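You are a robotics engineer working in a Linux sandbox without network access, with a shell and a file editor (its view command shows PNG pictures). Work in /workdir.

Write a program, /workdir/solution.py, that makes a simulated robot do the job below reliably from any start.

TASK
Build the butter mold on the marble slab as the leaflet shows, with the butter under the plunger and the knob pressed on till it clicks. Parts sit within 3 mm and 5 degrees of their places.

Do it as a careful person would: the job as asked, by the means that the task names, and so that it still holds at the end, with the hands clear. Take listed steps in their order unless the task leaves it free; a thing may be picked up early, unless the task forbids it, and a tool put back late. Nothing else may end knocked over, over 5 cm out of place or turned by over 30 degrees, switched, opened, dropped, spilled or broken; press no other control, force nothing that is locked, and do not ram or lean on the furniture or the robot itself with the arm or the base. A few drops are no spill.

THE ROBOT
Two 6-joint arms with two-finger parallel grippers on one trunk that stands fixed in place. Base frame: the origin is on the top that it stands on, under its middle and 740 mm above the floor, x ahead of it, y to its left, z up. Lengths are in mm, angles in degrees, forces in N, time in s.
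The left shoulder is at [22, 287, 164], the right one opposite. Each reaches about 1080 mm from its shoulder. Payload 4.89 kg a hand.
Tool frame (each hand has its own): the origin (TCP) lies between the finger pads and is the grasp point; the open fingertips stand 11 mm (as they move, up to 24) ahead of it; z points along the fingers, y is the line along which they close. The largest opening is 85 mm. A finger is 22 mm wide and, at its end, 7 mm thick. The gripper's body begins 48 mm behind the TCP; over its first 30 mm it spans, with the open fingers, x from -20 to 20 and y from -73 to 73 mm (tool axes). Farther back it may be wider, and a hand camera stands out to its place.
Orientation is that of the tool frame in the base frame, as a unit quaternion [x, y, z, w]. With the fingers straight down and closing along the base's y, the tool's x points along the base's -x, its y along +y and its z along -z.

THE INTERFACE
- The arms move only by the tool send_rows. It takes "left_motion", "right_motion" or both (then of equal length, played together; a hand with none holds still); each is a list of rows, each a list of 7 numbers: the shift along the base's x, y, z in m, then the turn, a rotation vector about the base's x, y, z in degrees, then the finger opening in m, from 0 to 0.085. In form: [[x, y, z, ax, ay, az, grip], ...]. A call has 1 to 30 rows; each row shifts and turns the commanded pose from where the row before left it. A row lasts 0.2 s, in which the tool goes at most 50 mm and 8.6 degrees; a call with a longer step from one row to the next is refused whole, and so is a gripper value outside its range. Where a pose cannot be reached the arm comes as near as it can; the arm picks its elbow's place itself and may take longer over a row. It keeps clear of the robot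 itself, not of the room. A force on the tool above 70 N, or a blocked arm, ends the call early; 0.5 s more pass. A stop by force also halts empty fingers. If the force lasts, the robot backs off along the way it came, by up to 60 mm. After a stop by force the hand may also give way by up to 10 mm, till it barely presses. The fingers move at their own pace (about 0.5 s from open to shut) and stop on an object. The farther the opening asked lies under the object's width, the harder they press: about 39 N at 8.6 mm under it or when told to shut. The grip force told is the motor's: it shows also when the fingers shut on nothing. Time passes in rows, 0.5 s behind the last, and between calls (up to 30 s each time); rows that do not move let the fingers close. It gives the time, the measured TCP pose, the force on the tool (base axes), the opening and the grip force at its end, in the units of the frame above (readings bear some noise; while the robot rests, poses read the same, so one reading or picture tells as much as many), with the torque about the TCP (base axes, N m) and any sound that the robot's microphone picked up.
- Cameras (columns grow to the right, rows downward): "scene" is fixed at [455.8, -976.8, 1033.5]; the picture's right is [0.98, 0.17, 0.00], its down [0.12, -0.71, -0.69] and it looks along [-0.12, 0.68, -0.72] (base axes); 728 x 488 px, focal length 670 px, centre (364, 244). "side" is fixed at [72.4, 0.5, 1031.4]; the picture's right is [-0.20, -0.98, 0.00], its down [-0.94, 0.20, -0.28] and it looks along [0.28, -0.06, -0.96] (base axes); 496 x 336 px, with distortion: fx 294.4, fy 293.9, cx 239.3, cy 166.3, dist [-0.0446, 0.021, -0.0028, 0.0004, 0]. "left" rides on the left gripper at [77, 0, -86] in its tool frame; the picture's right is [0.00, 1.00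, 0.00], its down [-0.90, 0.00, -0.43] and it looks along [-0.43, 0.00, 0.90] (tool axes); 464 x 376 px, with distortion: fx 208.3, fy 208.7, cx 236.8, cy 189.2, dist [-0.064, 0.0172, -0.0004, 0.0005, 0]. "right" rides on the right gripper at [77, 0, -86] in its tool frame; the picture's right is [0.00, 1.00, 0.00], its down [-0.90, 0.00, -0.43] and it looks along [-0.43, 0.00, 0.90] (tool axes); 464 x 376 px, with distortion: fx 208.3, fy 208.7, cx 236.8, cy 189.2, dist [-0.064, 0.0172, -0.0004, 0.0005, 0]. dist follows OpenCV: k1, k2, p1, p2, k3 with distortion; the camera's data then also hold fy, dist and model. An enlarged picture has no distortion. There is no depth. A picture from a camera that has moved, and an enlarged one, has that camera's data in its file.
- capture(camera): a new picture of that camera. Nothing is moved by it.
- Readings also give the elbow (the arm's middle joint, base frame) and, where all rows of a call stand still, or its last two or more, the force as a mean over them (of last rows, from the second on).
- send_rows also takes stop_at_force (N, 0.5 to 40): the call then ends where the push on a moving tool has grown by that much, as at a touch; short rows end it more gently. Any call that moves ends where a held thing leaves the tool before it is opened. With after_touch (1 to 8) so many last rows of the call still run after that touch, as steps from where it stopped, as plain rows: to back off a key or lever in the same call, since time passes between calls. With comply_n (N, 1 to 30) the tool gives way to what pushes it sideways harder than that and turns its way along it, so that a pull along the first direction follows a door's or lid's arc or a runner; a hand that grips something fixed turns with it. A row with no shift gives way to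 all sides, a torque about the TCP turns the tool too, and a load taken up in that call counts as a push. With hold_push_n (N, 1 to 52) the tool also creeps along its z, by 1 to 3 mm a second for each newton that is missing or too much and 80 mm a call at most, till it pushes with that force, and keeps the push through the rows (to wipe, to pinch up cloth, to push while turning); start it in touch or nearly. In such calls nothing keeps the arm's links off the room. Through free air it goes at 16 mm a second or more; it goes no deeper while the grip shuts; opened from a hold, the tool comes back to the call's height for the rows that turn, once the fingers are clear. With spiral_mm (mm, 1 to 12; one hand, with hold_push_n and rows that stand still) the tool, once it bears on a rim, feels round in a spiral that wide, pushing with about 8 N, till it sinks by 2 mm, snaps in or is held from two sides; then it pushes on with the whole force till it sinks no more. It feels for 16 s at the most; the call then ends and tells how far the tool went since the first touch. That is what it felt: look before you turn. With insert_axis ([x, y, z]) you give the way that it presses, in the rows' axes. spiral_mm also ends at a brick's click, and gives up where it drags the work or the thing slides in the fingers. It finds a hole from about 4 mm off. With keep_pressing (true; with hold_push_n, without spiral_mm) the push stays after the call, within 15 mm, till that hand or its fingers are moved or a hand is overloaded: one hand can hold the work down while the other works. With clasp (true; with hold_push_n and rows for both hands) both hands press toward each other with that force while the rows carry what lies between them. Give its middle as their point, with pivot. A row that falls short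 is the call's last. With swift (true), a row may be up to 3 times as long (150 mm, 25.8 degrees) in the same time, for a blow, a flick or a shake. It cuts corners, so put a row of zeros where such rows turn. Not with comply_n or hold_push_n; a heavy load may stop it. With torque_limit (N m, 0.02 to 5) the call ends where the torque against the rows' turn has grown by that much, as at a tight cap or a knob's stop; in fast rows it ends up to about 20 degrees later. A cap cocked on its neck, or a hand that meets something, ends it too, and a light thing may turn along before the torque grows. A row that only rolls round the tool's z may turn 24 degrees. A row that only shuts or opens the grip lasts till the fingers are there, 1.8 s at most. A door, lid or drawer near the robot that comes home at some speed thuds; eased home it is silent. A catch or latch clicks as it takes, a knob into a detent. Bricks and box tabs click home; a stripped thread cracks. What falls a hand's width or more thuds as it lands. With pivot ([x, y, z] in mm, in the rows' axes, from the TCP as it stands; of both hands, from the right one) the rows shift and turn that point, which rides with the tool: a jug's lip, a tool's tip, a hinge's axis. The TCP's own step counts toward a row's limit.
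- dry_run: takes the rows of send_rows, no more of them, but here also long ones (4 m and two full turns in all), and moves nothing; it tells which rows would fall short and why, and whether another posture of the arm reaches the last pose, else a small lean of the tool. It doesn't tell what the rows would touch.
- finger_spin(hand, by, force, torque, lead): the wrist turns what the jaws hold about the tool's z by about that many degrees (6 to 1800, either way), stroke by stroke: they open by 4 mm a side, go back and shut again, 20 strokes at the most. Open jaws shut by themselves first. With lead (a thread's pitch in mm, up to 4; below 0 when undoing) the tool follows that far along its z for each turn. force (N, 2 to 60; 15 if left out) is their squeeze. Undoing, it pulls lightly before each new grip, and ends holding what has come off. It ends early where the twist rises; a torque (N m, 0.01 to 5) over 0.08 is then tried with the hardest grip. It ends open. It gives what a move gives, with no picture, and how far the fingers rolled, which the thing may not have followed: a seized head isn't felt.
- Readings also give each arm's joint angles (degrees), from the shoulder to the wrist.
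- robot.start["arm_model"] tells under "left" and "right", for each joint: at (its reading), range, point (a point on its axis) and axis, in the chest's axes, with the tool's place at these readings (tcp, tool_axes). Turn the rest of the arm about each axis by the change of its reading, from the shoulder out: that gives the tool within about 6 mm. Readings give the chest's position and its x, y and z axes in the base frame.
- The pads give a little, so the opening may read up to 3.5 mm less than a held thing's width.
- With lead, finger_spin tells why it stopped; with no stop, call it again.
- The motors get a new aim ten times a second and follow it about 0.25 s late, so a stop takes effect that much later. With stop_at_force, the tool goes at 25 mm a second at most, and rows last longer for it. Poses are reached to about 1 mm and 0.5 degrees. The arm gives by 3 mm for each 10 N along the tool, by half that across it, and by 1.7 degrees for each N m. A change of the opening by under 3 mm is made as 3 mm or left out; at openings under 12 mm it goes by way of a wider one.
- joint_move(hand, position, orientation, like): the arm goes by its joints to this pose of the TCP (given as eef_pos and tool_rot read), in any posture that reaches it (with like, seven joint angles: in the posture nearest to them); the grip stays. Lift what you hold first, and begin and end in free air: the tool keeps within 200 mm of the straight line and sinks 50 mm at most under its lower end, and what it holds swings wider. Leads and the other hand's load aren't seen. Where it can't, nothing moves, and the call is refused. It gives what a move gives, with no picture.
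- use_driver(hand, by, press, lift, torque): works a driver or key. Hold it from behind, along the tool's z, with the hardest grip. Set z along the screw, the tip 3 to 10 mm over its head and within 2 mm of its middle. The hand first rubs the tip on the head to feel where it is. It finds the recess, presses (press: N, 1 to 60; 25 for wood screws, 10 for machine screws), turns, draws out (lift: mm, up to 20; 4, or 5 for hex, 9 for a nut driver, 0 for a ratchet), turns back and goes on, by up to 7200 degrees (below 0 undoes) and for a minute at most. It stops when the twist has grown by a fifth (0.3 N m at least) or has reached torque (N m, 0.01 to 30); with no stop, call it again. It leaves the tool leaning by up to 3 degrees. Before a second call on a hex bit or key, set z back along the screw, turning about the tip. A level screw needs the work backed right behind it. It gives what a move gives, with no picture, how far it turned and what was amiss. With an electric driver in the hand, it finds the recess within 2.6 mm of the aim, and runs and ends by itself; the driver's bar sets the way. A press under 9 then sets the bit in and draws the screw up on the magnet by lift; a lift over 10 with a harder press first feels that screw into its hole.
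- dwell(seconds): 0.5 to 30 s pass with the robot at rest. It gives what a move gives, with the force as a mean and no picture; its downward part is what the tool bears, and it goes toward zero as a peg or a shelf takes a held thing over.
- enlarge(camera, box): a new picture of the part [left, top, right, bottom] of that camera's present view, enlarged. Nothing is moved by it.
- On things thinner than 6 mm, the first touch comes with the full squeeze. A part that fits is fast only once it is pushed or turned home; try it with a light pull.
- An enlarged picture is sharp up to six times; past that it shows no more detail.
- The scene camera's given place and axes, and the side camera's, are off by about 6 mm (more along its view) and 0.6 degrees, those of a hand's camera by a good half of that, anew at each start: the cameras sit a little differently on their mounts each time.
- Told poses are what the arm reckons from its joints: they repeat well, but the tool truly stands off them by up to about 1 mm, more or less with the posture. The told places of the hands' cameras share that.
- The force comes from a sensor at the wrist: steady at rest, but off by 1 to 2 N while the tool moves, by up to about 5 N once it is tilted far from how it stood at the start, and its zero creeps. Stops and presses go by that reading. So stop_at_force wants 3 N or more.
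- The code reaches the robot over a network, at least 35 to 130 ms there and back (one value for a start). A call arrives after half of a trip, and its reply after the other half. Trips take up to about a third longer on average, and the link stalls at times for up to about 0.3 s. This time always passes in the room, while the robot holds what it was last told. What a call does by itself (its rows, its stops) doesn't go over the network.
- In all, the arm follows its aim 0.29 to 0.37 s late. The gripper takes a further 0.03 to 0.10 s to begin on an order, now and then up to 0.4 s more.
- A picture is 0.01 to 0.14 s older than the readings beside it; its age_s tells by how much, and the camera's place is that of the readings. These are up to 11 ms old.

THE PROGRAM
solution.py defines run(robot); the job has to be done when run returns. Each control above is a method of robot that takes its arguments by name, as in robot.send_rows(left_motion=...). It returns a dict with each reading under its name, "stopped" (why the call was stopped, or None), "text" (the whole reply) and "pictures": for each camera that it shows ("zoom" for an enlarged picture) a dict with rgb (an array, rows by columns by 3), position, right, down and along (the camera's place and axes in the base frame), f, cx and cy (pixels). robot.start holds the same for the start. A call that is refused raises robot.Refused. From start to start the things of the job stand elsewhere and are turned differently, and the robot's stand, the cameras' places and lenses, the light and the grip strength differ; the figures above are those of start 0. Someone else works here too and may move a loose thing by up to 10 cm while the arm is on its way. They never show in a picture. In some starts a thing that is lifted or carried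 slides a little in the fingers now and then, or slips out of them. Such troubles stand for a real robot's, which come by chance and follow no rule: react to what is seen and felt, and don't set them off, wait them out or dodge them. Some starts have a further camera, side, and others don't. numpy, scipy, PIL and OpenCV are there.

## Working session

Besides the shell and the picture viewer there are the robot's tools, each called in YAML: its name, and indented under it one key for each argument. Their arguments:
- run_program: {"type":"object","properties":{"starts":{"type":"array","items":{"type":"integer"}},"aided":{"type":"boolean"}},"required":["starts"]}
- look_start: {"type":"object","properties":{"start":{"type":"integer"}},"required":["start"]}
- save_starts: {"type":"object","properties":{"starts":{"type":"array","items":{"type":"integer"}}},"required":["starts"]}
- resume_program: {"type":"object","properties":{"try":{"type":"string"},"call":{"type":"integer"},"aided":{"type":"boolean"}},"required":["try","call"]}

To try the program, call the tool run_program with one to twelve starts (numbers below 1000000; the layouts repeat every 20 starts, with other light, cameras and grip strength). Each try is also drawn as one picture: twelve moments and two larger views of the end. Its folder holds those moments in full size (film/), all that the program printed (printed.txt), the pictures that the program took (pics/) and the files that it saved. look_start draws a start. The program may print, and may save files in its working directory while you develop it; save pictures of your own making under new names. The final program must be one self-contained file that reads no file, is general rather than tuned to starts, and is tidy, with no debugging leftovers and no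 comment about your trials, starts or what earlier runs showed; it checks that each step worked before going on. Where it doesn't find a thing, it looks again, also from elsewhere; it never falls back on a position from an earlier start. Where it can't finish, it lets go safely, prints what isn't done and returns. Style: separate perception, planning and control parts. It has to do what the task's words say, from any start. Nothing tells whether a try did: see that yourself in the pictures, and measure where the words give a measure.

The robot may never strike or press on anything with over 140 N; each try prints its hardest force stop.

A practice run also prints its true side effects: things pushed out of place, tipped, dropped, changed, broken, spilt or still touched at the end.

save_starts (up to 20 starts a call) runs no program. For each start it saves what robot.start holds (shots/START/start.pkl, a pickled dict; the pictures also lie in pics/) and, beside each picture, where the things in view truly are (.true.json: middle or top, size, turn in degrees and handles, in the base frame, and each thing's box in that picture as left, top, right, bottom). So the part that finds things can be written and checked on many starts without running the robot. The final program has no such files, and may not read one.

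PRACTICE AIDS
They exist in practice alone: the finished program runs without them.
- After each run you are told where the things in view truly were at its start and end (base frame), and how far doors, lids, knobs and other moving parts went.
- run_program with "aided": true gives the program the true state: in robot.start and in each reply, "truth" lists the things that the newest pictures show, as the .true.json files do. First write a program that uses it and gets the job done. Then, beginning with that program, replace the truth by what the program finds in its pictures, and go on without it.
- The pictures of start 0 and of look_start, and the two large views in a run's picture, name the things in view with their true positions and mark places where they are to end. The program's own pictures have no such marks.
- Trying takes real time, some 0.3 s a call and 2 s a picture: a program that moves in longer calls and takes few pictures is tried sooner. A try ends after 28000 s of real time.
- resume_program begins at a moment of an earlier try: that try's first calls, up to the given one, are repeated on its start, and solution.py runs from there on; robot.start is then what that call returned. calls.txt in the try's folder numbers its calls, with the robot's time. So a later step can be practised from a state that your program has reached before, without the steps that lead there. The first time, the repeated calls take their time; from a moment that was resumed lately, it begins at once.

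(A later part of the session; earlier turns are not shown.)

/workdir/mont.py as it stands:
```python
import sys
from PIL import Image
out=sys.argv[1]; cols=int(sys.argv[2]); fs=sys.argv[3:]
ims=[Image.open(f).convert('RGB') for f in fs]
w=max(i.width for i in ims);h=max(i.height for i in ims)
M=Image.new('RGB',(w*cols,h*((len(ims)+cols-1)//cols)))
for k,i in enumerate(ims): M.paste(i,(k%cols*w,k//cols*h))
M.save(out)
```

run_program:
  starts: [40,41,42,43,44,45,46,47,48,49]

```text
start 40: the program ran to its end; ended at 791 s after 342 calls; force stops 0; side effects: none; picture: runs/019_start40/film.png
truly, at the start (base frame, mm): marble slab middle [317.0, -57.0, 14.0], turned -92.0 degrees; long mold board middle [437.0, 214.0, 38.0], turned -93.0 degrees; short mold board middle [383.0, 217.0, 42.0], turned -93.0 degrees; long mold board middle [329.0, 220.0, 38.0], turned -93.0 degrees; short mold board middle [276.0, 223.0, 42.0], turned -93.0 degrees; cold butter block middle [420.0, -265.0, 23.0], turned 19.0 degrees; butter plunger middle [449.0, -412.0, 39.0], turned 28.0 degrees; mold yoke middle [207.0, -354.0, 13.0], turned 122.0 degrees; plunger knob middle [322.0, -252.0, 26.0], turned -88.0 degrees; butter mold leaflet middle [597.0, -40.0, 133.0], turned -90.0 degrees; green parts board middle [325.0, -297.0, 9.0], turned -88.0 degrees; green rack board middle [356.0, 219.0, 10.0], turned -93.0 degrees; notebook middle [581.0, -550.0, 7.0], turned -86.0 degrees
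truly, at the end (base frame, mm): marble slab middle [317.0, -57.0, 14.0], turned -92.0 degrees; long mold board middle [285.0, -56.0, 50.0], turned -92.0 degrees; short mold board middle [319.0, -7.0, 62.0], turned -2.0 degrees; long mold board middle [349.0, -59.0, 50.0], turned -92.0 degrees; short mold board middle [315.0, -107.0, 62.0], turned 178.0 degrees; cold butter block middle [317.0, -57.0, 43.0], turned 89.0 degrees; butter plunger middle [317.0, -57.0, 92.0], turned 89.0 degrees; mold yoke middle [207.0, -354.0, 13.0], turned 122.0 degrees; plunger knob middle [322.0, -252.0, 26.0], turned -88.0 degrees; green parts board middle [325.0, -297.0, 9.0], turned -88.0 degrees; green rack board middle [355.0, 219.0, 10.0], turned -93.0 degrees; butter mold leaflet middle [597.0, -40.0, 133.0], turned -90.0 degrees
[102   182] Trying again: the long board slipped out of the fingers.
[164   334] Trying again: the short board has slid too far in the fingers.
[187   381] Trying again: the short board is not in its place yet.
[285   596] Trying again: no grip on the yoke will do.
[292   617] Trying again: no grip on the yoke will do.
[299   642] Trying again: no grip on the yoke will do.
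[306   664] Trying again: no grip on the yoke will do.
[313   686] Trying again: no grip on the yoke will do.
[320   709] Trying again: no grip on the yoke will do.
[327   731] Trying again: no grip on the yoke will do.
[334   753] Trying again: no grip on the yoke will do.
[341   776] Trying again: no grip on the yoke will do.
[341   776] Stopped: the same step went wrong too often.
[342   791] END built 6

start 41: the program ran to its end; ended at 798 s after 350 calls; force stops 0; side effects: none; picture: runs/019_start41/film.png
truly, at the start (base frame, mm): marble slab middle [281.0, 60.0, 14.0], turned -97.0 degrees; long mold board middle [379.0, 349.0, 38.0], turned -84.0 degrees; short mold board middle [326.0, 344.0, 42.0], turned -84.0 degrees; long mold board middle [272.0, 338.0, 38.0], turned -84.0 degrees; short mold board middle [218.0, 333.0, 42.0], turned -84.0 degrees; cold butter block middle [345.0, -165.0, 23.0], turned -179.0 degrees; butter plunger middle [393.0, -273.0, 40.0], turned -7.0 degrees; mold yoke middle [184.0, -288.0, 14.0], turned 160.0 degrees; plunger knob middle [356.0, -89.0, 26.0], turned 151.0 degrees; butter mold leaflet middle [536.0, 93.0, 133.0], turned -90.0 degrees; ball of twine middle [576.0, 610.0, 35.0], turned -160.0 degrees; green rack board middle [299.0, 341.0, 10.0], turned -84.0 degrees; green parts board middle [266.0, -188.0, 9.0], turned -90.0 degrees; notebook middle [531.0, -450.0, 7.0], turned -86.0 degrees
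truly, at the end (base frame, mm): marble slab middle [281.0, 60.0, 14.0], turned -97.0 degrees; long mold board middle [250.0, 64.0, 50.0], turned 83.0 degrees; short mold board middle [287.0, 109.0, 62.0], turned 173.0 degrees; long mold board middle [313.0, 56.0, 50.0], turned 83.0 degrees; short mold board middle [275.0, 10.0, 62.0], turned 173.0 degrees; cold butter block middle [282.0, 61.0, 43.0], turned -94.0 degrees; butter plunger middle [281.0, 61.0, 92.0], turned 83.0 degrees; mold yoke middle [184.0, -288.0, 14.0], turned 161.0 degrees; plunger knob middle [356.0, -89.0, 26.0], turned 152.0 degrees; green rack board middle [299.0, 341.0, 10.0], turned -84.0 degrees; green parts board middle [266.0, -188.0, 9.0], turned -90.0 degrees; butter mold leaflet middle [536.0, 93.0, 133.0], turned -90.0 degrees
[103   169] Trying again: the long board does not go down into its place.
[293   590] Trying again: no grip on the yoke will do.
[300   614] Trying again: no grip on the yoke will do.
[307   640] Trying again: no grip on the yoke will do.
[314   662] Trying again: no grip on the yoke will do.
[321   686] Trying again: no grip on the yoke will do.
[328   711] Trying again: no grip on the yoke will do.
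[335   735] Trying again: no grip on the yoke will do.
[342   758] Trying again: no grip on the yoke will do.
[349   781] Trying again: no grip on the yoke will do.
[349   781] Stopped: the same step went wrong too often.
[350   798] END built 6

start 42: the program ran to its end; ended at 672 s after 329 calls; force stops 0; side effects: none; picture: runs/019_start42/film.png
truly, at the start (base frame, mm): marble slab middle [255.0, 94.0, 14.0], turned -89.0 degrees; long mold board middle [365.0, 310.0, 38.0], turned -96.0 degrees; short mold board middle [312.0, 315.0, 42.0], turned -96.0 degrees; long mold board middle [258.0, 321.0, 38.0], turned -96.0 degrees; short mold board middle [204.0, 326.0, 42.0], turned -96.0 degrees; cold butter block middle [343.0, -204.0, 23.0], turned -17.0 degrees; butter plunger middle [299.0, -295.0, 41.0], turned 103.0 degrees; mold yoke middle [173.0, -149.0, 24.0], turned 90.0 degrees; plunger knob middle [261.0, -143.0, 26.0], turned -154.0 degrees; butter mold leaflet middle [539.0, 111.0, 133.0], turned -87.0 degrees; green rack board middle [285.0, 318.0, 10.0], turned -96.0 degrees; ball of twine middle [576.0, 610.0, 35.0], turned -160.0 degrees
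truly, at the end (base frame, mm): marble slab middle [255.0, 94.0, 14.0], turned -89.0 degrees; long mold board middle [223.0, 93.0, 50.0], turned 91.0 degrees; short mold board middle [254.0, 143.0, 62.0], turned -179.0 degrees; long mold board middle [287.0, 95.0, 50.0], turned 91.0 degrees; short mold board middle [256.0, 43.0, 62.0], turned 1.0 degrees; cold butter block middle [257.0, 93.0, 43.0], turned 92.0 degrees; butter plunger middle [256.0, 94.0, 91.0], turned 92.0 degrees; mold yoke middle [256.0, 94.0, 86.0], turned 91.0 degrees; plunger knob middle [256.0, 94.0, 133.0], turned -127.0 degrees; green rack board middle [283.0, 318.0, 10.0], turned -96.0 degrees; green parts board middle [267.0, -172.0, 9.0], turned -100.0 degrees; butter mold leaflet middle [539.0, 111.0, 133.0], turned -87.0 degrees
[221   418] Trying again: the butter is not in its place yet.
[329   672] END built 8

start 43: the program ran to its end; ended at 805 s after 375 calls; force stops 0; side effects: none; picture: runs/019_start43/film.png
truly, at the start (base frame, mm): marble slab middle [315.0, 25.0, 14.0], turned -78.0 degrees; long mold board middle [417.0, 270.0, 38.0], turned -101.0 degrees; short mold board middle [363.0, 280.0, 42.0], turned -101.0 degrees; long mold board middle [310.0, 290.0, 38.0], turned -101.0 degrees; short mold board middle [257.0, 301.0, 42.0], turned -101.0 degrees; cold butter block middle [392.0, -166.0, 23.0], turned -78.0 degrees; butter plunger middle [365.0, -339.0, 42.0], turned 140.0 degrees; mold yoke middle [205.0, -284.0, 16.0], turned -33.0 degrees; plunger knob middle [235.0, -145.0, 26.0], turned -14.0 degrees; butter mold leaflet middle [591.0, -28.0, 133.0], turned -90.0 degrees; green rack board middle [337.0, 285.0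, 10.0], turned -101.0 degrees; green parts board middle [335.0, -234.0, 9.0], turned -78.0 degrees; ball of twine middle [626.0, 560.0, 35.0], turned -160.0 degrees
truly, at the end (base frame, mm): marble slab middle [315.0, 25.0, 14.0], turned -78.0 degrees; long mold board middle [283.0, 18.0, 50.0], turned 102.0 degrees; short mold board middle [304.0, 73.0, 62.0], turned -168.0 degrees; long mold board middle [346.0, 31.0, 50.0], turned 102.0 degrees; short mold board middle [326.0, -25.0, 62.0], turned -168.0 degrees; cold butter block middle [314.0, 25.0, 43.0], turned -76.0 degrees; butter plunger middle [315.0, 25.0, 92.0], turned -78.0 degrees; mold yoke middle [205.0, -284.0, 16.0], turned -33.0 degrees; plunger knob middle [235.0, -145.0, 26.0], turned -14.0 degrees; green parts board middle [335.0, -234.0, 9.0], turned -78.0 degrees; green rack board middle [337.0, 285.0, 10.0], turned -101.0 degrees; butter mold leaflet middle [591.0, -28.0, 133.0], turned -90.0 degrees
[131   224] Trying again: the long board does not go down into its place.
[161   268] Trying again: the long board does not go down into its place.
[265   483] Trying again: the butter is not in its place yet.
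[275   513] Trying again: no grip on the butter will do.
[318   623] Trying again: no grip on the yoke will do.
[325   644] Trying again: no grip on the yoke will do.
[332   664] Trying again: no grip on the yoke will do.
[339   686] Trying again: no grip on the yoke will do.
[346   708] Trying again: no grip on the yoke will do.
[353   730] Trying again: no grip on the yoke will do.
[360   751] Trying again: no grip on the yoke will do.
[367   772] Trying again: no grip on the yoke will do.
[374   793] Trying again: no grip on the yoke will do.
[374   793] Stopped: the same step went wrong too often.
[375   805] END built 6

start 44: the program ran to its end; ended at 765 s after 355 calls; force stops 0; side effects: none; picture: runs/019_start44/film.png
truly, at the start (base frame, mm): marble slab middle [259.0, 60.0, 14.0], turned -94.0 degrees; long mold board middle [368.0, 332.0, 38.0], turned -92.0 degrees; short mold board middle [314.0, 334.0, 42.0], turned -92.0 degrees; long mold board middle [260.0, 335.0, 38.0], turned -92.0 degrees; short mold board middle [206.0, 337.0, 42.0], turned -92.0 degrees; cold butter block middle [359.0, -193.0, 23.0], turned 56.0 degrees; butter plunger middle [394.0, -291.0, 42.0], turned -2.0 degrees; mold yoke middle [195.0, -170.0, 22.0], turned -13.0 degrees; plunger knob middle [257.0, -69.0, 17.0], turned -41.0 degrees; butter mold leaflet middle [545.0, 30.0, 133.0], turned -86.0 degrees; ball of twine middle [576.0, 610.0, 35.0], turned -160.0 degrees; green rack board middle [287.0, 334.0, 10.0], turned -92.0 degrees; green parts board middle [303.0, -194.0, 9.0], turned -88.0 degrees
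truly, at the end (base frame, mm): marble slab middle [259.0, 60.0, 14.0], turned -94.0 degrees; long mold board middle [227.0, 62.0, 50.0], turned 86.0 degrees; short mold board middle [262.0, 110.0, 62.0], turned 176.0 degrees; long mold board middle [290.0, 58.0, 50.0], turned 86.0 degrees; short mold board middle [255.0, 11.0, 62.0], turned -4.0 degrees; cold butter block middle [256.0, 61.0, 43.0], turned 85.0 degrees; butter plunger middle [259.0, 60.0, 91.0], turned 86.0 degrees; mold yoke middle [258.0, 61.0, 86.0], turned -94.0 degrees; plunger knob middle [259.0, 60.0, 133.0], turned -7.0 degrees; green rack board middle [286.0, 335.0, 10.0], turned -92.0 degrees; green parts board middle [303.0, -194.0, 9.0], turned -88.0 degrees
[179   360] Trying again: the short board is not in its place yet.
[324   692] Trying again: the knob has slid too far in the fingers.
[355   765] END built 8

start 45: the program ran to its end; ended at 466 s after 229 calls; force stops 0; side effects: none; picture: runs/019_start45/film.png
truly, at the start (base frame, mm): marble slab middle [325.0, 61.0, 14.0], turned -83.0 degrees; long mold board middle [430.0, 337.0, 38.0], turned -92.0 degrees; short mold board middle [376.0, 339.0, 42.0], turned -92.0 degrees; long mold board middle [322.0, 340.0, 38.0], turned -92.0 degrees; short mold board middle [268.0, 342.0, 42.0], turned -92.0 degrees; cold butter block middle [427.0, -167.0, 23.0], turned -39.0 degrees; butter plunger middle [442.0, -292.0, 42.0], turned 77.0 degrees; mold yoke middle [240.0, -273.0, 14.0], turned -73.0 degrees; plunger knob middle [294.0, -120.0, 26.0], turned 36.0 degrees; butter mold leaflet middle [595.0, 65.0, 133.0], turned -89.0 degrees; green parts board middle [346.0, -195.0, 9.0],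 turned -90.0 degrees; ball of twine middle [626.0, 610.0, 35.0], turned -160.0 degrees; green rack board middle [349.0, 339.0, 10.0], turned -92.0 degrees; notebook middle [581.0, -450.0, 7.0], turned -86.0 degrees
truly, at the end (base frame, mm): marble slab middle [325.0, 61.0, 14.0], turned -83.0 degrees; long mold board middle [294.0, 57.0, 50.0], turned 97.0 degrees; short mold board middle [320.0, 111.0, 62.0], turned -173.0 degrees; long mold board middle [357.0, 65.0, 50.0], turned 97.0 degrees; short mold board middle [370.0, 202.0, 5.0], turned 180.0 degrees; cold butter block middle [427.0, -167.0, 23.0], turned -39.0 degrees; butter plunger middle [442.0, -292.0, 42.0], turned 77.0 degrees; mold yoke middle [240.0, -273.0, 14.0], turned -73.0 degrees; plunger knob middle [294.0, -120.0, 26.0], turned 36.0 degrees; green rack board middle [346.0, 339.0, 10.0], turned -91.0 degrees; green parts board middle [346.0, -195.0, 9.0], turned -90.0 degrees
[176   352] Trying again: the left hand was stopped on its way.
[176   352] Trying again: the short board slipped out of the fingers.
[186   364] Trying again: no grip on the short board will do.
[193   379] Trying again: no grip on the short board will do.
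[200   398] Trying again: no grip on the short board will do.
[207   417] Trying again: no grip on the short board will do.
[214   434] Trying again: no grip on the short board will do.
[221   447] Trying again: no grip on the short board will do.
[228   459] Trying again: no grip on the short board will do.
[228   459] Stopped: the same step went wrong too often.
[229   466] END built 3

start 46: the program ran to its end; ended at 723 s after 360 calls; force stops 0; side effects: none; picture: runs/019_start46/film.png
truly, at the start (base frame, mm): marble slab middle [287.0, 89.0, 14.0], turned -85.0 degrees; long mold board middle [360.0, 310.0, 38.0], turned -92.0 degrees; short mold board middle [306.0, 312.0, 42.0], turned -92.0 degrees; long mold board middle [252.0, 313.0, 38.0], turned -92.0 degrees; short mold board middle [198.0, 315.0, 42.0], turned -92.0 degrees; cold butter block middle [366.0, -145.0, 23.0], turned 121.0 degrees; butter plunger middle [282.0, -315.0, 42.0], turned -105.0 degrees; mold yoke middle [120.0, -161.0, 6.0], turned -121.0 degrees; plunger knob middle [276.0, -170.0, 26.0], turned -102.0 degrees; butter mold leaflet middle [538.0, 80.0, 133.0], turned -90.0 degrees; green rack board middle [279.0, 312.0, 10.0], turned -92.0 degrees; green parts board middle [269.0, -214.0, 9.0], turned -102.0 degrees; notebook middle [531.0, -450.0, 7.0], turned -86.0 degrees; ball of twine middle [576.0, 610.0, 35.0], turned -160.0 degrees
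truly, at the end (base frame, mm): marble slab middle [287.0, 89.0, 14.0], turned -85.0 degrees; long mold board middle [256.0, 86.0, 50.0], turned 95.0 degrees; short mold board middle [283.0, 138.0, 62.0], turned -175.0 degrees; long mold board middle [319.0, 92.0, 50.0], turned 95.0 degrees; short mold board middle [292.0, 39.0, 62.0], turned -175.0 degrees; cold butter block middle [289.0, 90.0, 43.0], turned -84.0 degrees; butter plunger middle [289.0, 88.0, 92.0], turned -85.0 degrees; mold yoke middle [288.0, 89.0, 86.0], turned -85.0 degrees; plunger knob middle [289.0, 88.0, 133.0], turned -83.0 degrees; green rack board middle [279.0, 313.0, 10.0], turned -91.0 degrees; green parts board middle [269.0, -214.0, 9.0], turned -102.0 degrees; butter mold leaflet middle [538.0, 80.0, 133.0], turned -90.0 degrees
[192   356] Trying again: the short board is not in its place yet.
[360   723] END built 8

start 47: the program ran to its end; ended at 799 s after 310 calls; force stops 0; side effects: none; picture: runs/019_start47/film.png
truly, at the start (base frame, mm): marble slab middle [256.0, 18.0, 14.0], turned -108.0 degrees; long mold board middle [391.0, 289.0, 38.0], turned -90.0 degrees; short mold board middle [337.0, 290.0, 42.0], turned -90.0 degrees; long mold board middle [283.0, 290.0, 38.0], turned -90.0 degrees; short mold board middle [229.0, 290.0, 42.0], turned -90.0 degrees; cold butter block middle [398.0, -152.0, 23.0], turned 100.0 degrees; butter plunger middle [321.0, -339.0, 42.0], turned -92.0 degrees; mold yoke middle [138.0, -242.0, 6.0], turned 71.0 degrees; plunger knob middle [288.0, -229.0, 26.0], turned -101.0 degrees; butter mold leaflet middle [554.0, 27.0, 133.0], turned -91.0 degrees; green parts board middle [296.0, -245.0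, 9.0], turned -90.0 degrees; green rack board middle [310.0, 290.0, 10.0], turned -90.0 degrees; notebook middle [531.0, -500.0, 7.0], turned -86.0 degrees
truly, at the end (base frame, mm): marble slab middle [256.0, 18.0, 14.0], turned -108.0 degrees; long mold board middle [226.0, 28.0, 50.0], turned 72.0 degrees; short mold board middle [272.0, 65.0, 62.0], turned 162.0 degrees; long mold board middle [287.0, 8.0, 50.0], turned 72.0 degrees; short mold board middle [241.0, -30.0, 62.0], turned -19.0 degrees; cold butter block middle [255.0, 18.0, 43.0], turned 72.0 degrees; butter plunger middle [257.0, 18.0, 92.0], turned -108.0 degrees; mold yoke middle [138.0, -242.0, 6.0], turned 71.0 degrees; plunger knob middle [378.0, -187.0, 26.0], turned -108.0 degrees; green parts board middle [296.0, -245.0, 9.0], turned -90.0 degrees; green rack board middle [309.0, 290.0, 10.0], turned -90.0 degrees
[251   534] Trying again: no grip on the yoke will do.
[253   557] gone ['knob'] # 52
[260   564] Trying again: no grip on the yoke will do.
[267   593] Trying again: no grip on the yoke will do.
[274   627] Trying again: no grip on the yoke will do.
[281   656] Trying again: no grip on the yoke will do.
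[288   687] Trying again: no grip on the yoke will do.
[295   716] Trying again: no grip on the yoke will do.
[302   744] Trying again: no grip on the yoke will do.
[309   774] Trying again: no grip on the yoke will do.
[309   774] Stopped: the same step went wrong too often.
[310   799] END built 6

start 48: the program ran to its end; ended at 717 s after 336 calls; force stops 0; side effects: none; picture: runs/019_start48/film.png
truly, at the start (base frame, mm): marble slab middle [270.0, 83.0, 14.0], turned -95.0 degrees; long mold board middle [377.0, 319.0, 38.0], turned -98.0 degrees; short mold board middle [324.0, 327.0, 42.0], turned -98.0 degrees; long mold board middle [270.0, 334.0, 38.0], turned -98.0 degrees; short mold board middle [217.0, 342.0, 42.0], turned -98.0 degrees; cold butter block middle [262.0, -102.0, 22.0], turned 178.0 degrees; butter plunger middle [314.0, -277.0, 42.0], turned 134.0 degrees; mold yoke middle [121.0, -235.0, 10.0], turned -118.0 degrees; plunger knob middle [271.0, -172.0, 26.0], turned -84.0 degrees; butter mold leaflet middle [548.0, 86.0, 133.0], turned -93.0 degrees; ball of twine middle [576.0, 610.0, 35.0], turned -160.0 degrees; green rack board middle [297.0, 331.0, 10.0], turned -98.0 degrees; green parts board middle [278.0, -217.0, 9.0], turned -84.0 degrees
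truly, at the end (base frame, mm): marble slab middle [270.0, 83.0, 14.0], turned -95.0 degrees; long mold board middle [238.0, 85.0, 50.0], turned 85.0 degrees; short mold board middle [275.0, 132.0, 62.0], turned 175.0 degrees; long mold board middle [302.0, 80.0, 50.0], turned 85.0 degrees; short mold board middle [266.0, 32.0, 62.0], turned 175.0 degrees; cold butter block middle [270.0, 82.0, 43.0], turned -97.0 degrees; butter plunger middle [271.0, 82.0, 92.0], turned 85.0 degrees; mold yoke middle [134.0, -162.0, 6.0], turned -84.0 degrees; plunger knob middle [271.0, -172.0, 26.0], turned -84.0 degrees; green rack board middle [296.0, 331.0, 10.0], turned -98.0 degrees; green parts board middle [278.0, -217.0, 9.0], turned -84.0 degrees; butter mold leaflet middle [548.0, 86.0, 133.0], turned -93.0 degrees
[179   352] Trying again: the short board is not in its place yet.
[283   575] Trying again: the right hand was stopped on its way.
[283   575] Trying again: the yoke slipped out of the fingers.
[293   586] Trying again: no grip on the yoke will do.
[300   605] Trying again: no grip on the yoke will do.
[307   626] Trying again: no grip on the yoke will do.
[314   647] Trying again: no grip on the yoke will do.
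[321   665] Trying again: no grip on the yoke will do.
[328   685] Trying again: no grip on the yoke will do.
[335   705] Trying again: no grip on the yoke will do.
[335   705] Stopped: the same step went wrong too often.
[336   717] END built 6

start 49: the program ran to its end; ended at 700 s after 279 calls; force stops 0; side effects: none; picture: runs/019_start49/film.png
truly, at the start (base frame, mm): marble slab middle [321.0, 119.0, 14.0], turned -84.0 degrees; long mold board middle [407.0, 395.0, 38.0], turned -78.0 degrees; short mold board middle [355.0, 383.0, 42.0], turned -78.0 degrees; long mold board middle [302.0, 372.0, 38.0], turned -78.0 degrees; short mold board middle [249.0, 360.0, 42.0], turned -78.0 degrees; cold butter block middle [371.0, -106.0, 23.0], turned -81.0 degrees; butter plunger middle [389.0, -261.0, 42.0], turned -83.0 degrees; mold yoke middle [242.0, -242.0, 14.0], turned 15.0 degrees; plunger knob middle [299.0, -104.0, 26.0], turned 55.0 degrees; butter mold leaflet middle [599.0, 90.0, 133.0], turned -90.0 degrees; green rack board middle [328.0, 378.0, 10.0], turned -78.0 degrees; green parts board middle [311.0, -172.0, 9.0], turned -81.0 degrees; ball of twine middle [626.0, 660.0, 35.0], turned -160.0 degrees; notebook middle [581.0, -400.0, 7.0], turned -86.0 degrees
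truly, at the end (base frame, mm): marble slab middle [321.0, 119.0, 14.0], turned -84.0 degrees; long mold board middle [290.0, 116.0, 50.0], turned 96.0 degrees; short mold board middle [316.0, 168.0, 62.0], turned -174.0 degrees; long mold board middle [353.0, 122.0, 50.0], turned 96.0 degrees; short mold board middle [327.0, 69.0, 62.0], turned 6.0 degrees; cold butter block middle [322.0, 119.0, 43.0], turned -85.0 degrees; butter plunger middle [389.0, -261.0, 42.0], turned -83.0 degrees; mold yoke middle [242.0, -242.0, 14.0], turned 15.0 degrees; plunger knob middle [299.0, -104.0, 26.0], turned 55.0 degrees; green rack board middle [323.0, 377.0, 10.0], turned -78.0 degrees; green parts board middle [311.0, -172.0, 9.0], turned -81.0 degrees
[158   302] gone ['short board'] # 39
[219   428] Trying again: the butter is not in its place yet.
[229   458] Trying again: no grip on the butter will do.
[236   490] Trying again: no grip on the butter will do.
[243   521] Trying again: no grip on the butter will do.
[250   552] Trying again: no grip on the butter will do.
[257   589] Trying again: no grip on the butter will do.
[264   620] Trying again: no grip on the butter will do.
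[271   654] Trying again: no grip on the butter will do.
[278   683] Trying again: no grip on the butter will do.
[278   683] Stopped: the same step went wrong too often.
[279   700] END built 4
```

```bash
cd /workdir; for s in 40 41 43 47 48; do echo "== $s"; grep -E "fit yoke" runs/019_start$s/log.txt | grep -v "0\.[0-3]" | head -4 | cut -c1-150; done; echo == 45; grep -A12 "slipped" runs/019_start45/log.txt | cut -c1-160;  echo == 49; grep -E "butter" runs/019_start49/log.txt | grep -v plan_ | cut -c1-160|head -12; echo == 43;  grep -E "butter" runs/019_start43/log.txt | grep -v plan_ | cut -c1-160; echo; grep -h -B3 -A3 "short board is not in" runs/019_start4[0468]/log.txt | cut -c1-150
```

```text
== 40
[ 49    51]   fit yoke 0.92 [ 207.5 -354.4   12.4] [121.7   5.1  -7.3] # 14 0.5s spot
[285   596]   fit yoke 0.95 [ 207.4 -354.    13.7] [121.6   4.4  -7.6] # 59 0.6s locate
[292   617]   fit yoke 0.95 [ 207.5 -354.    13.8] [121.6   4.5  -7.6] # 60 0.7s locate
[299   642]   fit yoke 0.93 [ 207.5 -354.    13.9] [121.6   4.4  -7.6] # 61 0.8s locate
== 41
[293   590]   fit yoke 0.94 [ 184.  -287.9   14. ] [160.5   0.    0.7] # 53 0.7s locate
[300   614]   fit yoke 0.90 [ 184.  -287.8   14. ] [160.5   0.    0.6] # 54 0.7s locate
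[314   662]   fit yoke 0.91 [ 184.1 -287.9   14. ] [160.5   0.    0.7] # 56 0.7s locate
[321   686]   fit yoke 0.92 [ 183.9 -287.7   14. ] [160.5  -0.    0.7] # 57 0.7s locate
== 43
[ 47    54]   fit yoke 0.92 [ 204.2 -283.9   12.8] [147.4   1.9 -17. ] # 12 0.5s spot
[318   623]   fit yoke 0.96 [ 205.2 -283.6   16.6] [147.5   4.1 -17.7] # 55 0.6s locate
[325   644]   fit yoke 0.96 [ 205.2 -283.6   16.5] [147.6   4.2 -17.8] # 56 0.6s locate
[332   664]   fit yoke 0.96 [ 205.1 -283.6   16.6] [147.5   4.1 -17.7] # 57 0.7s locate
== 47
[ 48    62]   fit yoke 0.69 [ 138.5 -241.6   11.6] [70.6 -4.2 -1.7] # 12 0.7s spot
[ 49    62]   fit yoke 0.42 [ 280.4 -233.2   71.9] [ -58.5   86.7 -112.7] # 13 0.5s spot
[267   593]   fit yoke 0.78 [ 137.8 -241.6    5.8] [71.5 -0.   0. ] # 55 0.7s locate
[274   627]   fit yoke 0.83 [ 137.7 -241.6    5.8] [71.5 -0.   0. ] # 56 0.6s locate
== 48
[ 48    53]   fit yoke 0.92 [ 120.5 -235.1   11.6] [62.1 -3.4 -4.1] # 13 0.5s spot
[ 49    53]   fit yoke 0.50 [ 262.7 -179.6   72. ] [52.6 81.8 36.6] # 14 0.5s spot
[289   579]   fit yoke 0.77 [ 135.2 -162.3   11.9] [96.1  2.7 -3.9] # 55 0.5s spot
== 45
[176   352] Trying again: the short board slipped out of the fingers.
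[182   357]   fit short board 0.78 [368.1 201.7  10.4] [-0.1  1.5 92.7] # 39 0.6s spot
[186   364]   fit short board 0.88 [369.4 200.8   4.4] [-0.2 -0.2 90.4] # 40 1.0s locate
[186   364] plan_pick seat None 0.5s
[186   364] plan_pick park None 0.5s
[186   364] plan_pick park None 0.5s
[186   364] plan_pick park None 0.5s
[186   364] Trying again: no grip on the short board will do.
[193   379]   fit short board 0.86 [369.4 200.6   4.2] [-0.1 -0.3 90.4] # 41 0.9s locate
[193   379] plan_pick seat None 0.5s
[193   379] plan_pick park None 0.5s
[193   379] plan_pick park None 0.5s
[193   379] plan_pick park None 0.5s
== 49
[ 45    54]   fit butter 0.96 [ 370.6 -105.4   21.5] [99.3 -0.4  0.6] # 12 0.4s spot
[199   385]   fit butter 0.98 [ 370.4 -106.3   23.9] [99.2  0.  -0.2] # 48 0.6s locate
[202   394]   fit butter 0.96 [ 370.4 -105.7   23.8] [99.3  0.2  0.2] # 49 0.1s confirm_unmoved
[210   417]   measure butter 0.86 off [  0.52   0.2  107.49  -0.98  -0.29   0.11] # 50 0.8s
[213   421]   measure butter 0.88 off [ 1.32 -0.27 55.59 -0.47 -0.3   0.02] # 51 0.8s
[219   428]   measure butter 0.90 off [ 0.15 -1.79  1.58  1.81  0.53  0.02] # 52 0.8s
[219   428] Trying again: the butter is not in its place yet.
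[229   458]   fit butter 0.68 [321.4 120.3  43.9] [96.2 -5.1  8. ] # 53 1.1s locate
[229   458]   fit butter 0.66 [319.2 121.9  68.8] [ 97.4 -32.9  -1.4] # 54 1.1s locate
[229   458] Trying again: no grip on the butter will do.
[236   490]   fit butter 0.81 [322.3 118.5  40.8] [95.3 -0.6 -0.1] # 55 1.1s locate
[236   490] Trying again: no grip on the butter will do.
== 43
[ 43    54]   fit butter 0.96 [ 392.5 -164.7   21.6] [101.7   0.9   1.3] # 10 0.5s spot
[245   442]   fit butter 0.98 [ 392.1 -165.6   23.6] [102.    0.   -0.4] # 43 0.6s locate
[248   448]   fit butter 0.96 [ 392.3 -164.9   23.8] [102.1   0.3   0. ] # 44 0.1s confirm_unmoved
[256   472]   measure butter 0.77 off [ -0.1    1.77 108.03  -0.2   -0.4   -0.58] # 45 0.8s
[259   476]   measure butter 0.79 off [-0.09  0.3  55.18 -0.95 -0.7  -0.51] # 46 0.8s
[265   483]   measure butter 0.75 off [-1.13 -2.93  2.61 -1.18 -0.57  0.42] # 47 1.1s
[265   483] Trying again: the butter is not in its place yet.
[275   513]   fit butter 0.70 [316.3  22.8  42.2] [101.1  -6.7   0.8] # 48 1.1s locate
[275   513] Trying again: no grip on the butter will do.
[282   546]   fit butter 0.86 [313.9  24.8  43.6] [103.8   0.   -0.1] # 49 0.7s locate

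[183   377]   feel left free left [-0.62 -1.06 -1.62] F [0.  0.5 3.6] 
[184   378]   fingers left 30.1 gap 30.0 N 0.1
[187   381]   measure short board 0.82 off [ 0.23 -1.07 -0.52  0.26  0.22  0.27] # 43 0.6s
[187   381] Trying again: the short board is not in its place yet.
[196   404]   fit short board 0.87 [160.9 -79.1  33.1] [120.    0.   -0.2] # 44 0.9s locate
[196   404] plan_pick seat ('right', 'short board', array([161., -79.,  44.]), 'lean', 0, 'open', 30) 0.2s
[197   407]   fingers right 30 gap 30.0 N 0.1
--
[175   356]   feel left stop left [ 0.31 -0.54 -2.12] F [-0.1 -0.5  0.1] 
[176   358]   fingers left 29.9 gap 30.1 N 0.0
[179   360]   measure short board 0.81 off [ 0.51 -0.55 -0.37 -0.25 -0.07  0.02] # 44 0.5s
[179   360] Trying again: the short board is not in its place yet.
[188   380]   fit short board 0.86 [380.2 -19.   33.6] [150.   -0.1  -0.3] # 45 0.9s locate
[188   380] plan_pick seat ('right', 'short board', array([380., -19.,  44.]), 'lean', 0, 'open', 30) 0.2s
[189   383]   fingers right 30 gap 30.4 N 0.2
--
[188   352]   feel left free left [-0.07 -0.44 -1.7 ] F [-1.3  1.7  6.6] 
[189   353]   fingers left 30.1 gap 30.0 N 0.0
[192   356]   measure short board 0.87 off [ 0.28 -0.62 -0.16  0.02  0.15  0.24] # 39 0.5s
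[192   356] Trying again: the short board is not in its place yet.
[202   382]   fit short board 0.89 [161.1 -18.4  33.3] [120.4   0.   -0.1] # 40 0.8s locate
[202   382] plan_pick seat ('right', 'short board', array([161., -18.,  44.]), 'lean', 0, 'open', 30) 0.2s
[203   385]   fingers right 30 gap 30.5 N 0.1
--
[175   349]   feel left stop left [-0.6   0.43 -2.17] F [-0.4 -0.4  0.2] 
[176   350]   fingers left 30.1 gap 29.9 N 0.1
[179   352]   measure short board 0.79 off [-0.78 -0.32  0.06  0.26 -0.01 -0.14] # 37 0.7s
[179   352] Trying again: the short board is not in its place yet.
[188   374]   fit short board 0.85 [160.8 119.6  33.2] [119.6   0.    0. ] # 38 0.8s locate
[188   374] plan_pick seat ('right', 'short board', array([161., 120.,  44.]), 'lean', 0, 'open', 30) 0.2s
[190   380]   fingers right 30 gap 30.2 N 0.0
```

```bash
cd /workdir; grep -B34 -A16 "does not go down" runs/019_start41/log.txt | cut -c1-130 | grep -v "free left.*F.* 0\.[0-9]*\] $"; echo; grep -B8 -A1 "slid too far" runs/019_start4[04]/log.txt -h | cut -c1-130
```

```text
[ 58    63]   fit rack 0.61 [ 234.4 -178.    10. ] [90.5  0.  -0. ] # 19 0.6s spot
[ 60    63]   fit tray 0.79 [ 266.4 -188.1    9. ] [-89.6  -0.    0. ] # 20 0.6s spot
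[ 60    63] STATE 0 built
[ 62    63] plan_pick seat ('left', 'long board', array([380., 350.,  59.]), 'lean', 0, 'open', 30) 0.3s
[ 66    94]   fit long board 0.89 [379.9 348.7  35.7] [95.8  0.1 -0. ] # 21 0.9s locate
[ 66    94] plan_pick seat ('left', 'long board', array([380., 349.,  58.]), 'lean', 0, 'open', 30) 0.2s
[ 67    97]   fingers left 30 gap 30.4 N 0.1
[ 70   106]   fit long board 0.94 [379.1 349.9  36. ] [95.8 -1.8  0.3] # 22 0.1s confirm_unmoved
[ 72   111]   fingers left 0 gap 10.0 N 34.4
[ 79   140]   measure long board 0.89 off [-0.86 -0.45 62.   -0.57  0.04 -0.02] # 23 0.5s
[ 80   143]   feel left free left [ 0.51 -0.91 -0.7 ] F [ 0.3  0.7 -0.7] 
[ 82   143]   measure long board 0.92 off [-1.02 -0.38 12.18  0.12  0.01  0.13] # 24 0.6s
[ 83   145]   feel left free left [ 0.08 -1.16 -0.78] F [ 0.5  0.3 -0.5] 
[ 84   147]   feel left stop left [-0.22 -0.66 -6.68] F [-0.2 -0.2 -1.1] 
[ 85   148]   feel left free left [-0.32 -0.66  0.  ] F [-0.1  0.9 -1.1] 
[ 86   149]   feel left stop left [-0.02 -0.16 -5.28] F [-0.3 -0.6 -0.8] 
[ 87   150]   feel left free left [ 0.28 -0.23  0.1 ] F [ 0.5 -0.1 -1.1] 
[ 88   152]   feel left stop left [ 0.48  0.47 -4.68] F [-1.3  1.9  3.9] 
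[ 89   152]   feel left free left [-0.11 -0.79  0.3 ] F [ 0.7  0.3 -1.3] 
[ 90   154]   feel left stop left [-0.31  0.21 -5.18] F [-0.2  0.3 -1. ] 
[ 91   155]   feel left free left [ 0.22 -0.46  0.3 ] F [-0.2  0.6 -0.8] 
[ 92   156]   feel left stop left [ 0.22 -0.36 -4.58] F [0.2 0.2 0.2] 
[ 93   157]   feel left free left [-0.05 -0.06  0.1 ] F [-0.2 -0.5 -1.8] 
[ 94   158]   feel left stop left [ 0.15  0.74 -4.98] F [ 0.2 -0.4 -0.4] 
[ 95   160]   feel left free left [ 0.3  -0.74  0.6 ] F [-2.8  0.5 -2.2] 
[ 96   161]   feel left stop left [ 0.3  -0.24 -4.38] F [-0.2 -0.6 -0.2] 
[ 97   162]   feel left free left [-0.03 -0.28  0.2 ] F [ 0.   0.2 -1. ] 
[ 98   163]   feel left stop left [-0.23  1.02 -4.78] F [-0.1 -0.5 -0.5] 
[ 99   164]   feel left free left [-0.29  0.12 -0.7 ] F [-0.4  0.3 -1.4] 
[100   165]   feel left stop left [-0.09 -0.08 -4.28] F [-0.1  0.7 -0.3] 
[101   166]   feel left free left [0.16 0.15 0.  ] F [-0.7  0.3 -1.5] 
[102   168]   feel left stop left [ 0.26  0.15 -5.68] F [-0.8 -2.3 -0.8] 
[103   169]   feel left free left [-0.72 -0.86 -0.08] F [ 0.   0.5 -1.2] 
[103   169] Trying again: the long board does not go down into its place.
[110   191]   measure long board 0.87 off [-1.15  0.22 64.72 -0.02  2.17 -0.12] # 25 0.6s
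[111   195]   feel left free left [-0.42 -0.32 -0.01] F [ 0.   0.2 -0.5] 
[113   195]   measure long board 0.91 off [ 0.02  0.3  11.88  0.12  0.06  0.29] # 26 0.5s
[114   197]   feel left free left [-0.26 -0.8   0.32] F [-0.4  0.2 -0.7] 
[115   198]   feel left stop left [ 0.14 -0.3  -7.18] F [-0.7  0.5 -1.7] 
[116   199]   feel left free left [ 0.24 -0.2  -0.6 ] F [ 0.4  0.2 -1.2] 
[117   200]   feel left stop left [ 0.44 -0.2  -7.88] F [ 0.4  0.2 -1.1] 
[118   202]   feel left free left [ 0.13 -0.17  0.2 ] F [ 0.   0.2 -1.3] 
[119   203]   feel left stop left [ 0.73  0.03 -7.78] F [-1.5  0.1 -0.6] 
[120   204]   feel left free left [-0.56 -0.03 -0.2 ] F [-0.2  0.3 -1.9] 
[121   205]   feel left stop left [-0.26  0.07 -7.98] F [ 0.5  0.1 -1.3] 
[122   206]   feel left free left [-0.73 -0.6   0.2 ] F [-0.3  0.4 -1.8] 
[123   207]   feel left stop left [ 0.07 -0.6  -7.48] F [-1.   0.5 -1.4] 
[124   208]   feel left free left [-0.39 -0.6  -0.6 ] F [ 0.4  0.4 -0.9] 
[125   210]   feel left stop left [-0.09 -0.   -7.98] F [-0.1 -0.2 -0.3] 
[126   211]   feel left free left [-0.35 -0.38  0.1 ] F [ 0.4  0.2 -1. ] 

[151   306]   fingers left 30 gap 30.0 N 0.1
[153   309]   fit short board 0.73 [275.  222.7  41.2] [86.6  0.2 -0.2] # 36 0.3s confirm_unmoved
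[154   313]   feel left free left [ 0.24 -0.48  0.38] F [-0.1 -0.8  1. ] 
[155   314]   fingers left 0 gap 10.1 N 30.1
[160   329]   measure short board 0.79 off [ 0.39 -1.04 79.91 -0.66 -2.34 -0.25] # 37 1.0s
[161   332]   feel left free left [ 0.04 -0.33  0.53] F [-0.5  0.2 -0.9] 
[163   332]   measure short board 0.78 off [ 0.22 -0.87 55.51 -0.31 -0.05  0.46] # 38 0.9s
[164   334]   feel left free left [ 0.14 -0.59  0.59] F [-0.6  0.3 -0.3] 
[164   334] Trying again: the short board has slid too far in the fingers.
[172   365]   measure short board 0.77 off [ 1.7   0.46 85.12  1.46  0.33 -0.92] # 39 0.6s
--
[310   655]   fingers right 58 gap 58.2 N 0.1
[312   660]   fit knob 0.94 [258.  -68.4  16.8] [-175.8    1.6   67. ] # 67 0.1s confirm_unmoved
[313   665]   feel right free left [-0.69  0.03 -0.46] F [ 0.3 -0.1  0.6] 
[314   667]   fingers right 28 gap 36.8 N 33.3
[320   687]   measure knob 0.78 off [-1.18  0.5  42.16  0.71 -1.    0.  ] # 68 0.9s
[321   690]   feel right free left [-0.67 -0.02  0.02] F [ 1.5 -0.3  0.9] 
[323   690]   measure knob 0.77 off [-0.15 -0.85 13.99 -0.38  0.1   0.  ] # 69 0.9s
[324   692]   feel right free left [-0.53 -0.43  0.28] F [ 1.6 -0.5  0.6] 
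[324   692] Trying again: the knob has slid too far in the fingers.
[332   719]   measure knob 0.78 off [ 2.32  1.3  40.24 -0.62 -0.01 -0.  ] # 70 0.9s
```

```bash
cd /workdir; sed -n '/\[126 /,/STATE 1/p' runs/019_start41/log.txt | cut -c1-130 | head -20; echo; grep -E "measure|stop|Try" runs/019_start43/log.txt | sed -n '1,32p' | cut -c1-120;  python3 mont.py /tmp/m.png 1 runs/019_start41/o024* runs/019_start41/o026*
```

```text
[126   211]   feel left free left [-0.35 -0.38  0.1 ] F [ 0.4  0.2 -1. ] 
[127   212]   feel left stop left [-0.15  0.12 -8.58] F [-0.9  0.5 -1.1] 
[128   213]   feel left free left [-0.08 -0.22  0.  ] F [-0.2  0.1 -1.5] 
[129   214]   feel left stop left [-0.08  0.38 -7.58] F [-0.4  0.5 -1.6] 
[130   215]   feel left free left [-0.14  0.09 -0.2 ] F [-0.4  0.9 -1.5] 
[131   217]   feel left free left [-0.24 -0.61 -2.18] F [-0.8  4.4  5.5] 
[132   218]   fingers left 30.0 gap 30.0 N 0.0
[135   221]   measure long board 0.94 off [-0.   -0.09  0.01 -0.14 -0.08  0.13] # 27 0.5s
[135   221] STATE 1 built

[ 72   122]   measure long board 0.90 off [-2.79  0.05 67.3  -0.37 -0.08  0.02] # 19 0.5s
[ 75   126]   measure long board 0.90 off [-1.32  0.61 13.26  0.07 -0.2   0.07] # 20 0.5s
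[ 81   132]   measure long board 0.91 off [-0.41 -0.    0.06 -0.05 -0.02  0.02] # 21 0.5s
[101   193]   measure long board 0.92 off [-0.2  -2.6  62.37 -0.43  0.11  0.27] # 24 0.7s
[104   196]   measure long board 0.89 off [ 0.14 -2.2   9.79  0.26 -0.11 -0.36] # 25 0.6s
[107   198]   measure long board 0.92 off [-0.64 -1.63 10.51  0.22 -0.12  0.19] # 26 0.6s
[110   200]   measure long board 0.91 off [-0.19 -0.82 10.24  0.31 -0.06  0.18] # 27 0.6s
[112   203]   feel left stop left [ 0.02  0.09 -7.23] F [-0.1  0.5 -0.1] 
[114   205]   feel left stop left [ 0.22 -0.01 -7.03] F [ 0.6  0.9 -0.2] 
[116   207]   feel left stop left [ 0.6   0.22 -6.13] F [-0.2  1.1 -1. ] 
[118   209]   feel left stop left [-0.17 -0.84 -4.53] F [-0.3  1.3  1.9] 
[120   211]   feel left stop left [ 0.14 -0.5  -5.23] F [0.3 0.7 0.8] 
[122   214]   feel left stop left [ 0.29  0.37 -4.63] F [-0.2  1.6  1.1] 
[124   216]   feel left stop left [ 0.35 -0.25 -5.13] F [-0.7  1.2  0.6] 
[126   218]   feel left stop left [-0.62  0.92 -5.03] F [-0.1  0.8  0.9] 
[128   220]   feel left stop left [-0.32 -0.24 -5.23] F [0.  1.3 1.1] 
[130   222]   feel left stop left [ 0.05  0.62 -4.83] F [-0.1  0.7  1.3] 
[131   224] Trying again: the long board does not go down into its place.
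[137   239]   measure long board 0.87 off [ 1.03  1.31 64.65  1.   -2.74  0.33] # 28 0.7s
[140   243]   measure long board 0.89 off [-0.05 -0.49 12.1  -0.06 -0.21 -0.34] # 29 0.7s
[142   246]   feel left stop left [-0.82  0.16 -6.7 ] F [ 0.2  0.7 -0.3] 
[144   249]   feel left stop left [-0.52 -0.14 -5.  ] F [ 1.4  1.9 -0.2] 
[146   251]   feel left stop left [-0.23 -0.21 -4.9 ] F [0.3 0.6 0.3] 
[148   253]   feel left stop left [-1.01 -0.17 -4.7 ] F [0.  0.9 1.1] 
[150   255]   feel left stop left [-0.49 -0.13 -5.2 ] F [0.7 1.8 0.6] 
[152   258]   feel left stop left [-0.25  0.15 -4.2 ] F [0.1 1.3 1.1] 
[154   260]   feel left stop left [-0.19 -0.18 -4.9 ] F [1.  1.3 1.4] 
[156   262]   feel left stop left [-1.05  0.3  -4.6 ] F [4.1 0.1 0.5] 
[158   264]   feel left stop left [-0.75 -0.37 -4.9 ] F [5.2 2.5 0.5] 
[160   266]   feel left stop left [-0.08  0.09 -4.  ] F [1.1 0.7 1.2] 
[161   268] Trying again: the long board does not go down into its place.
[167   282]   measure long board 0.92 off [ 0.97 -2.44 65.5  -1.7  -2.38 -0.07] # 30 0.7s
```

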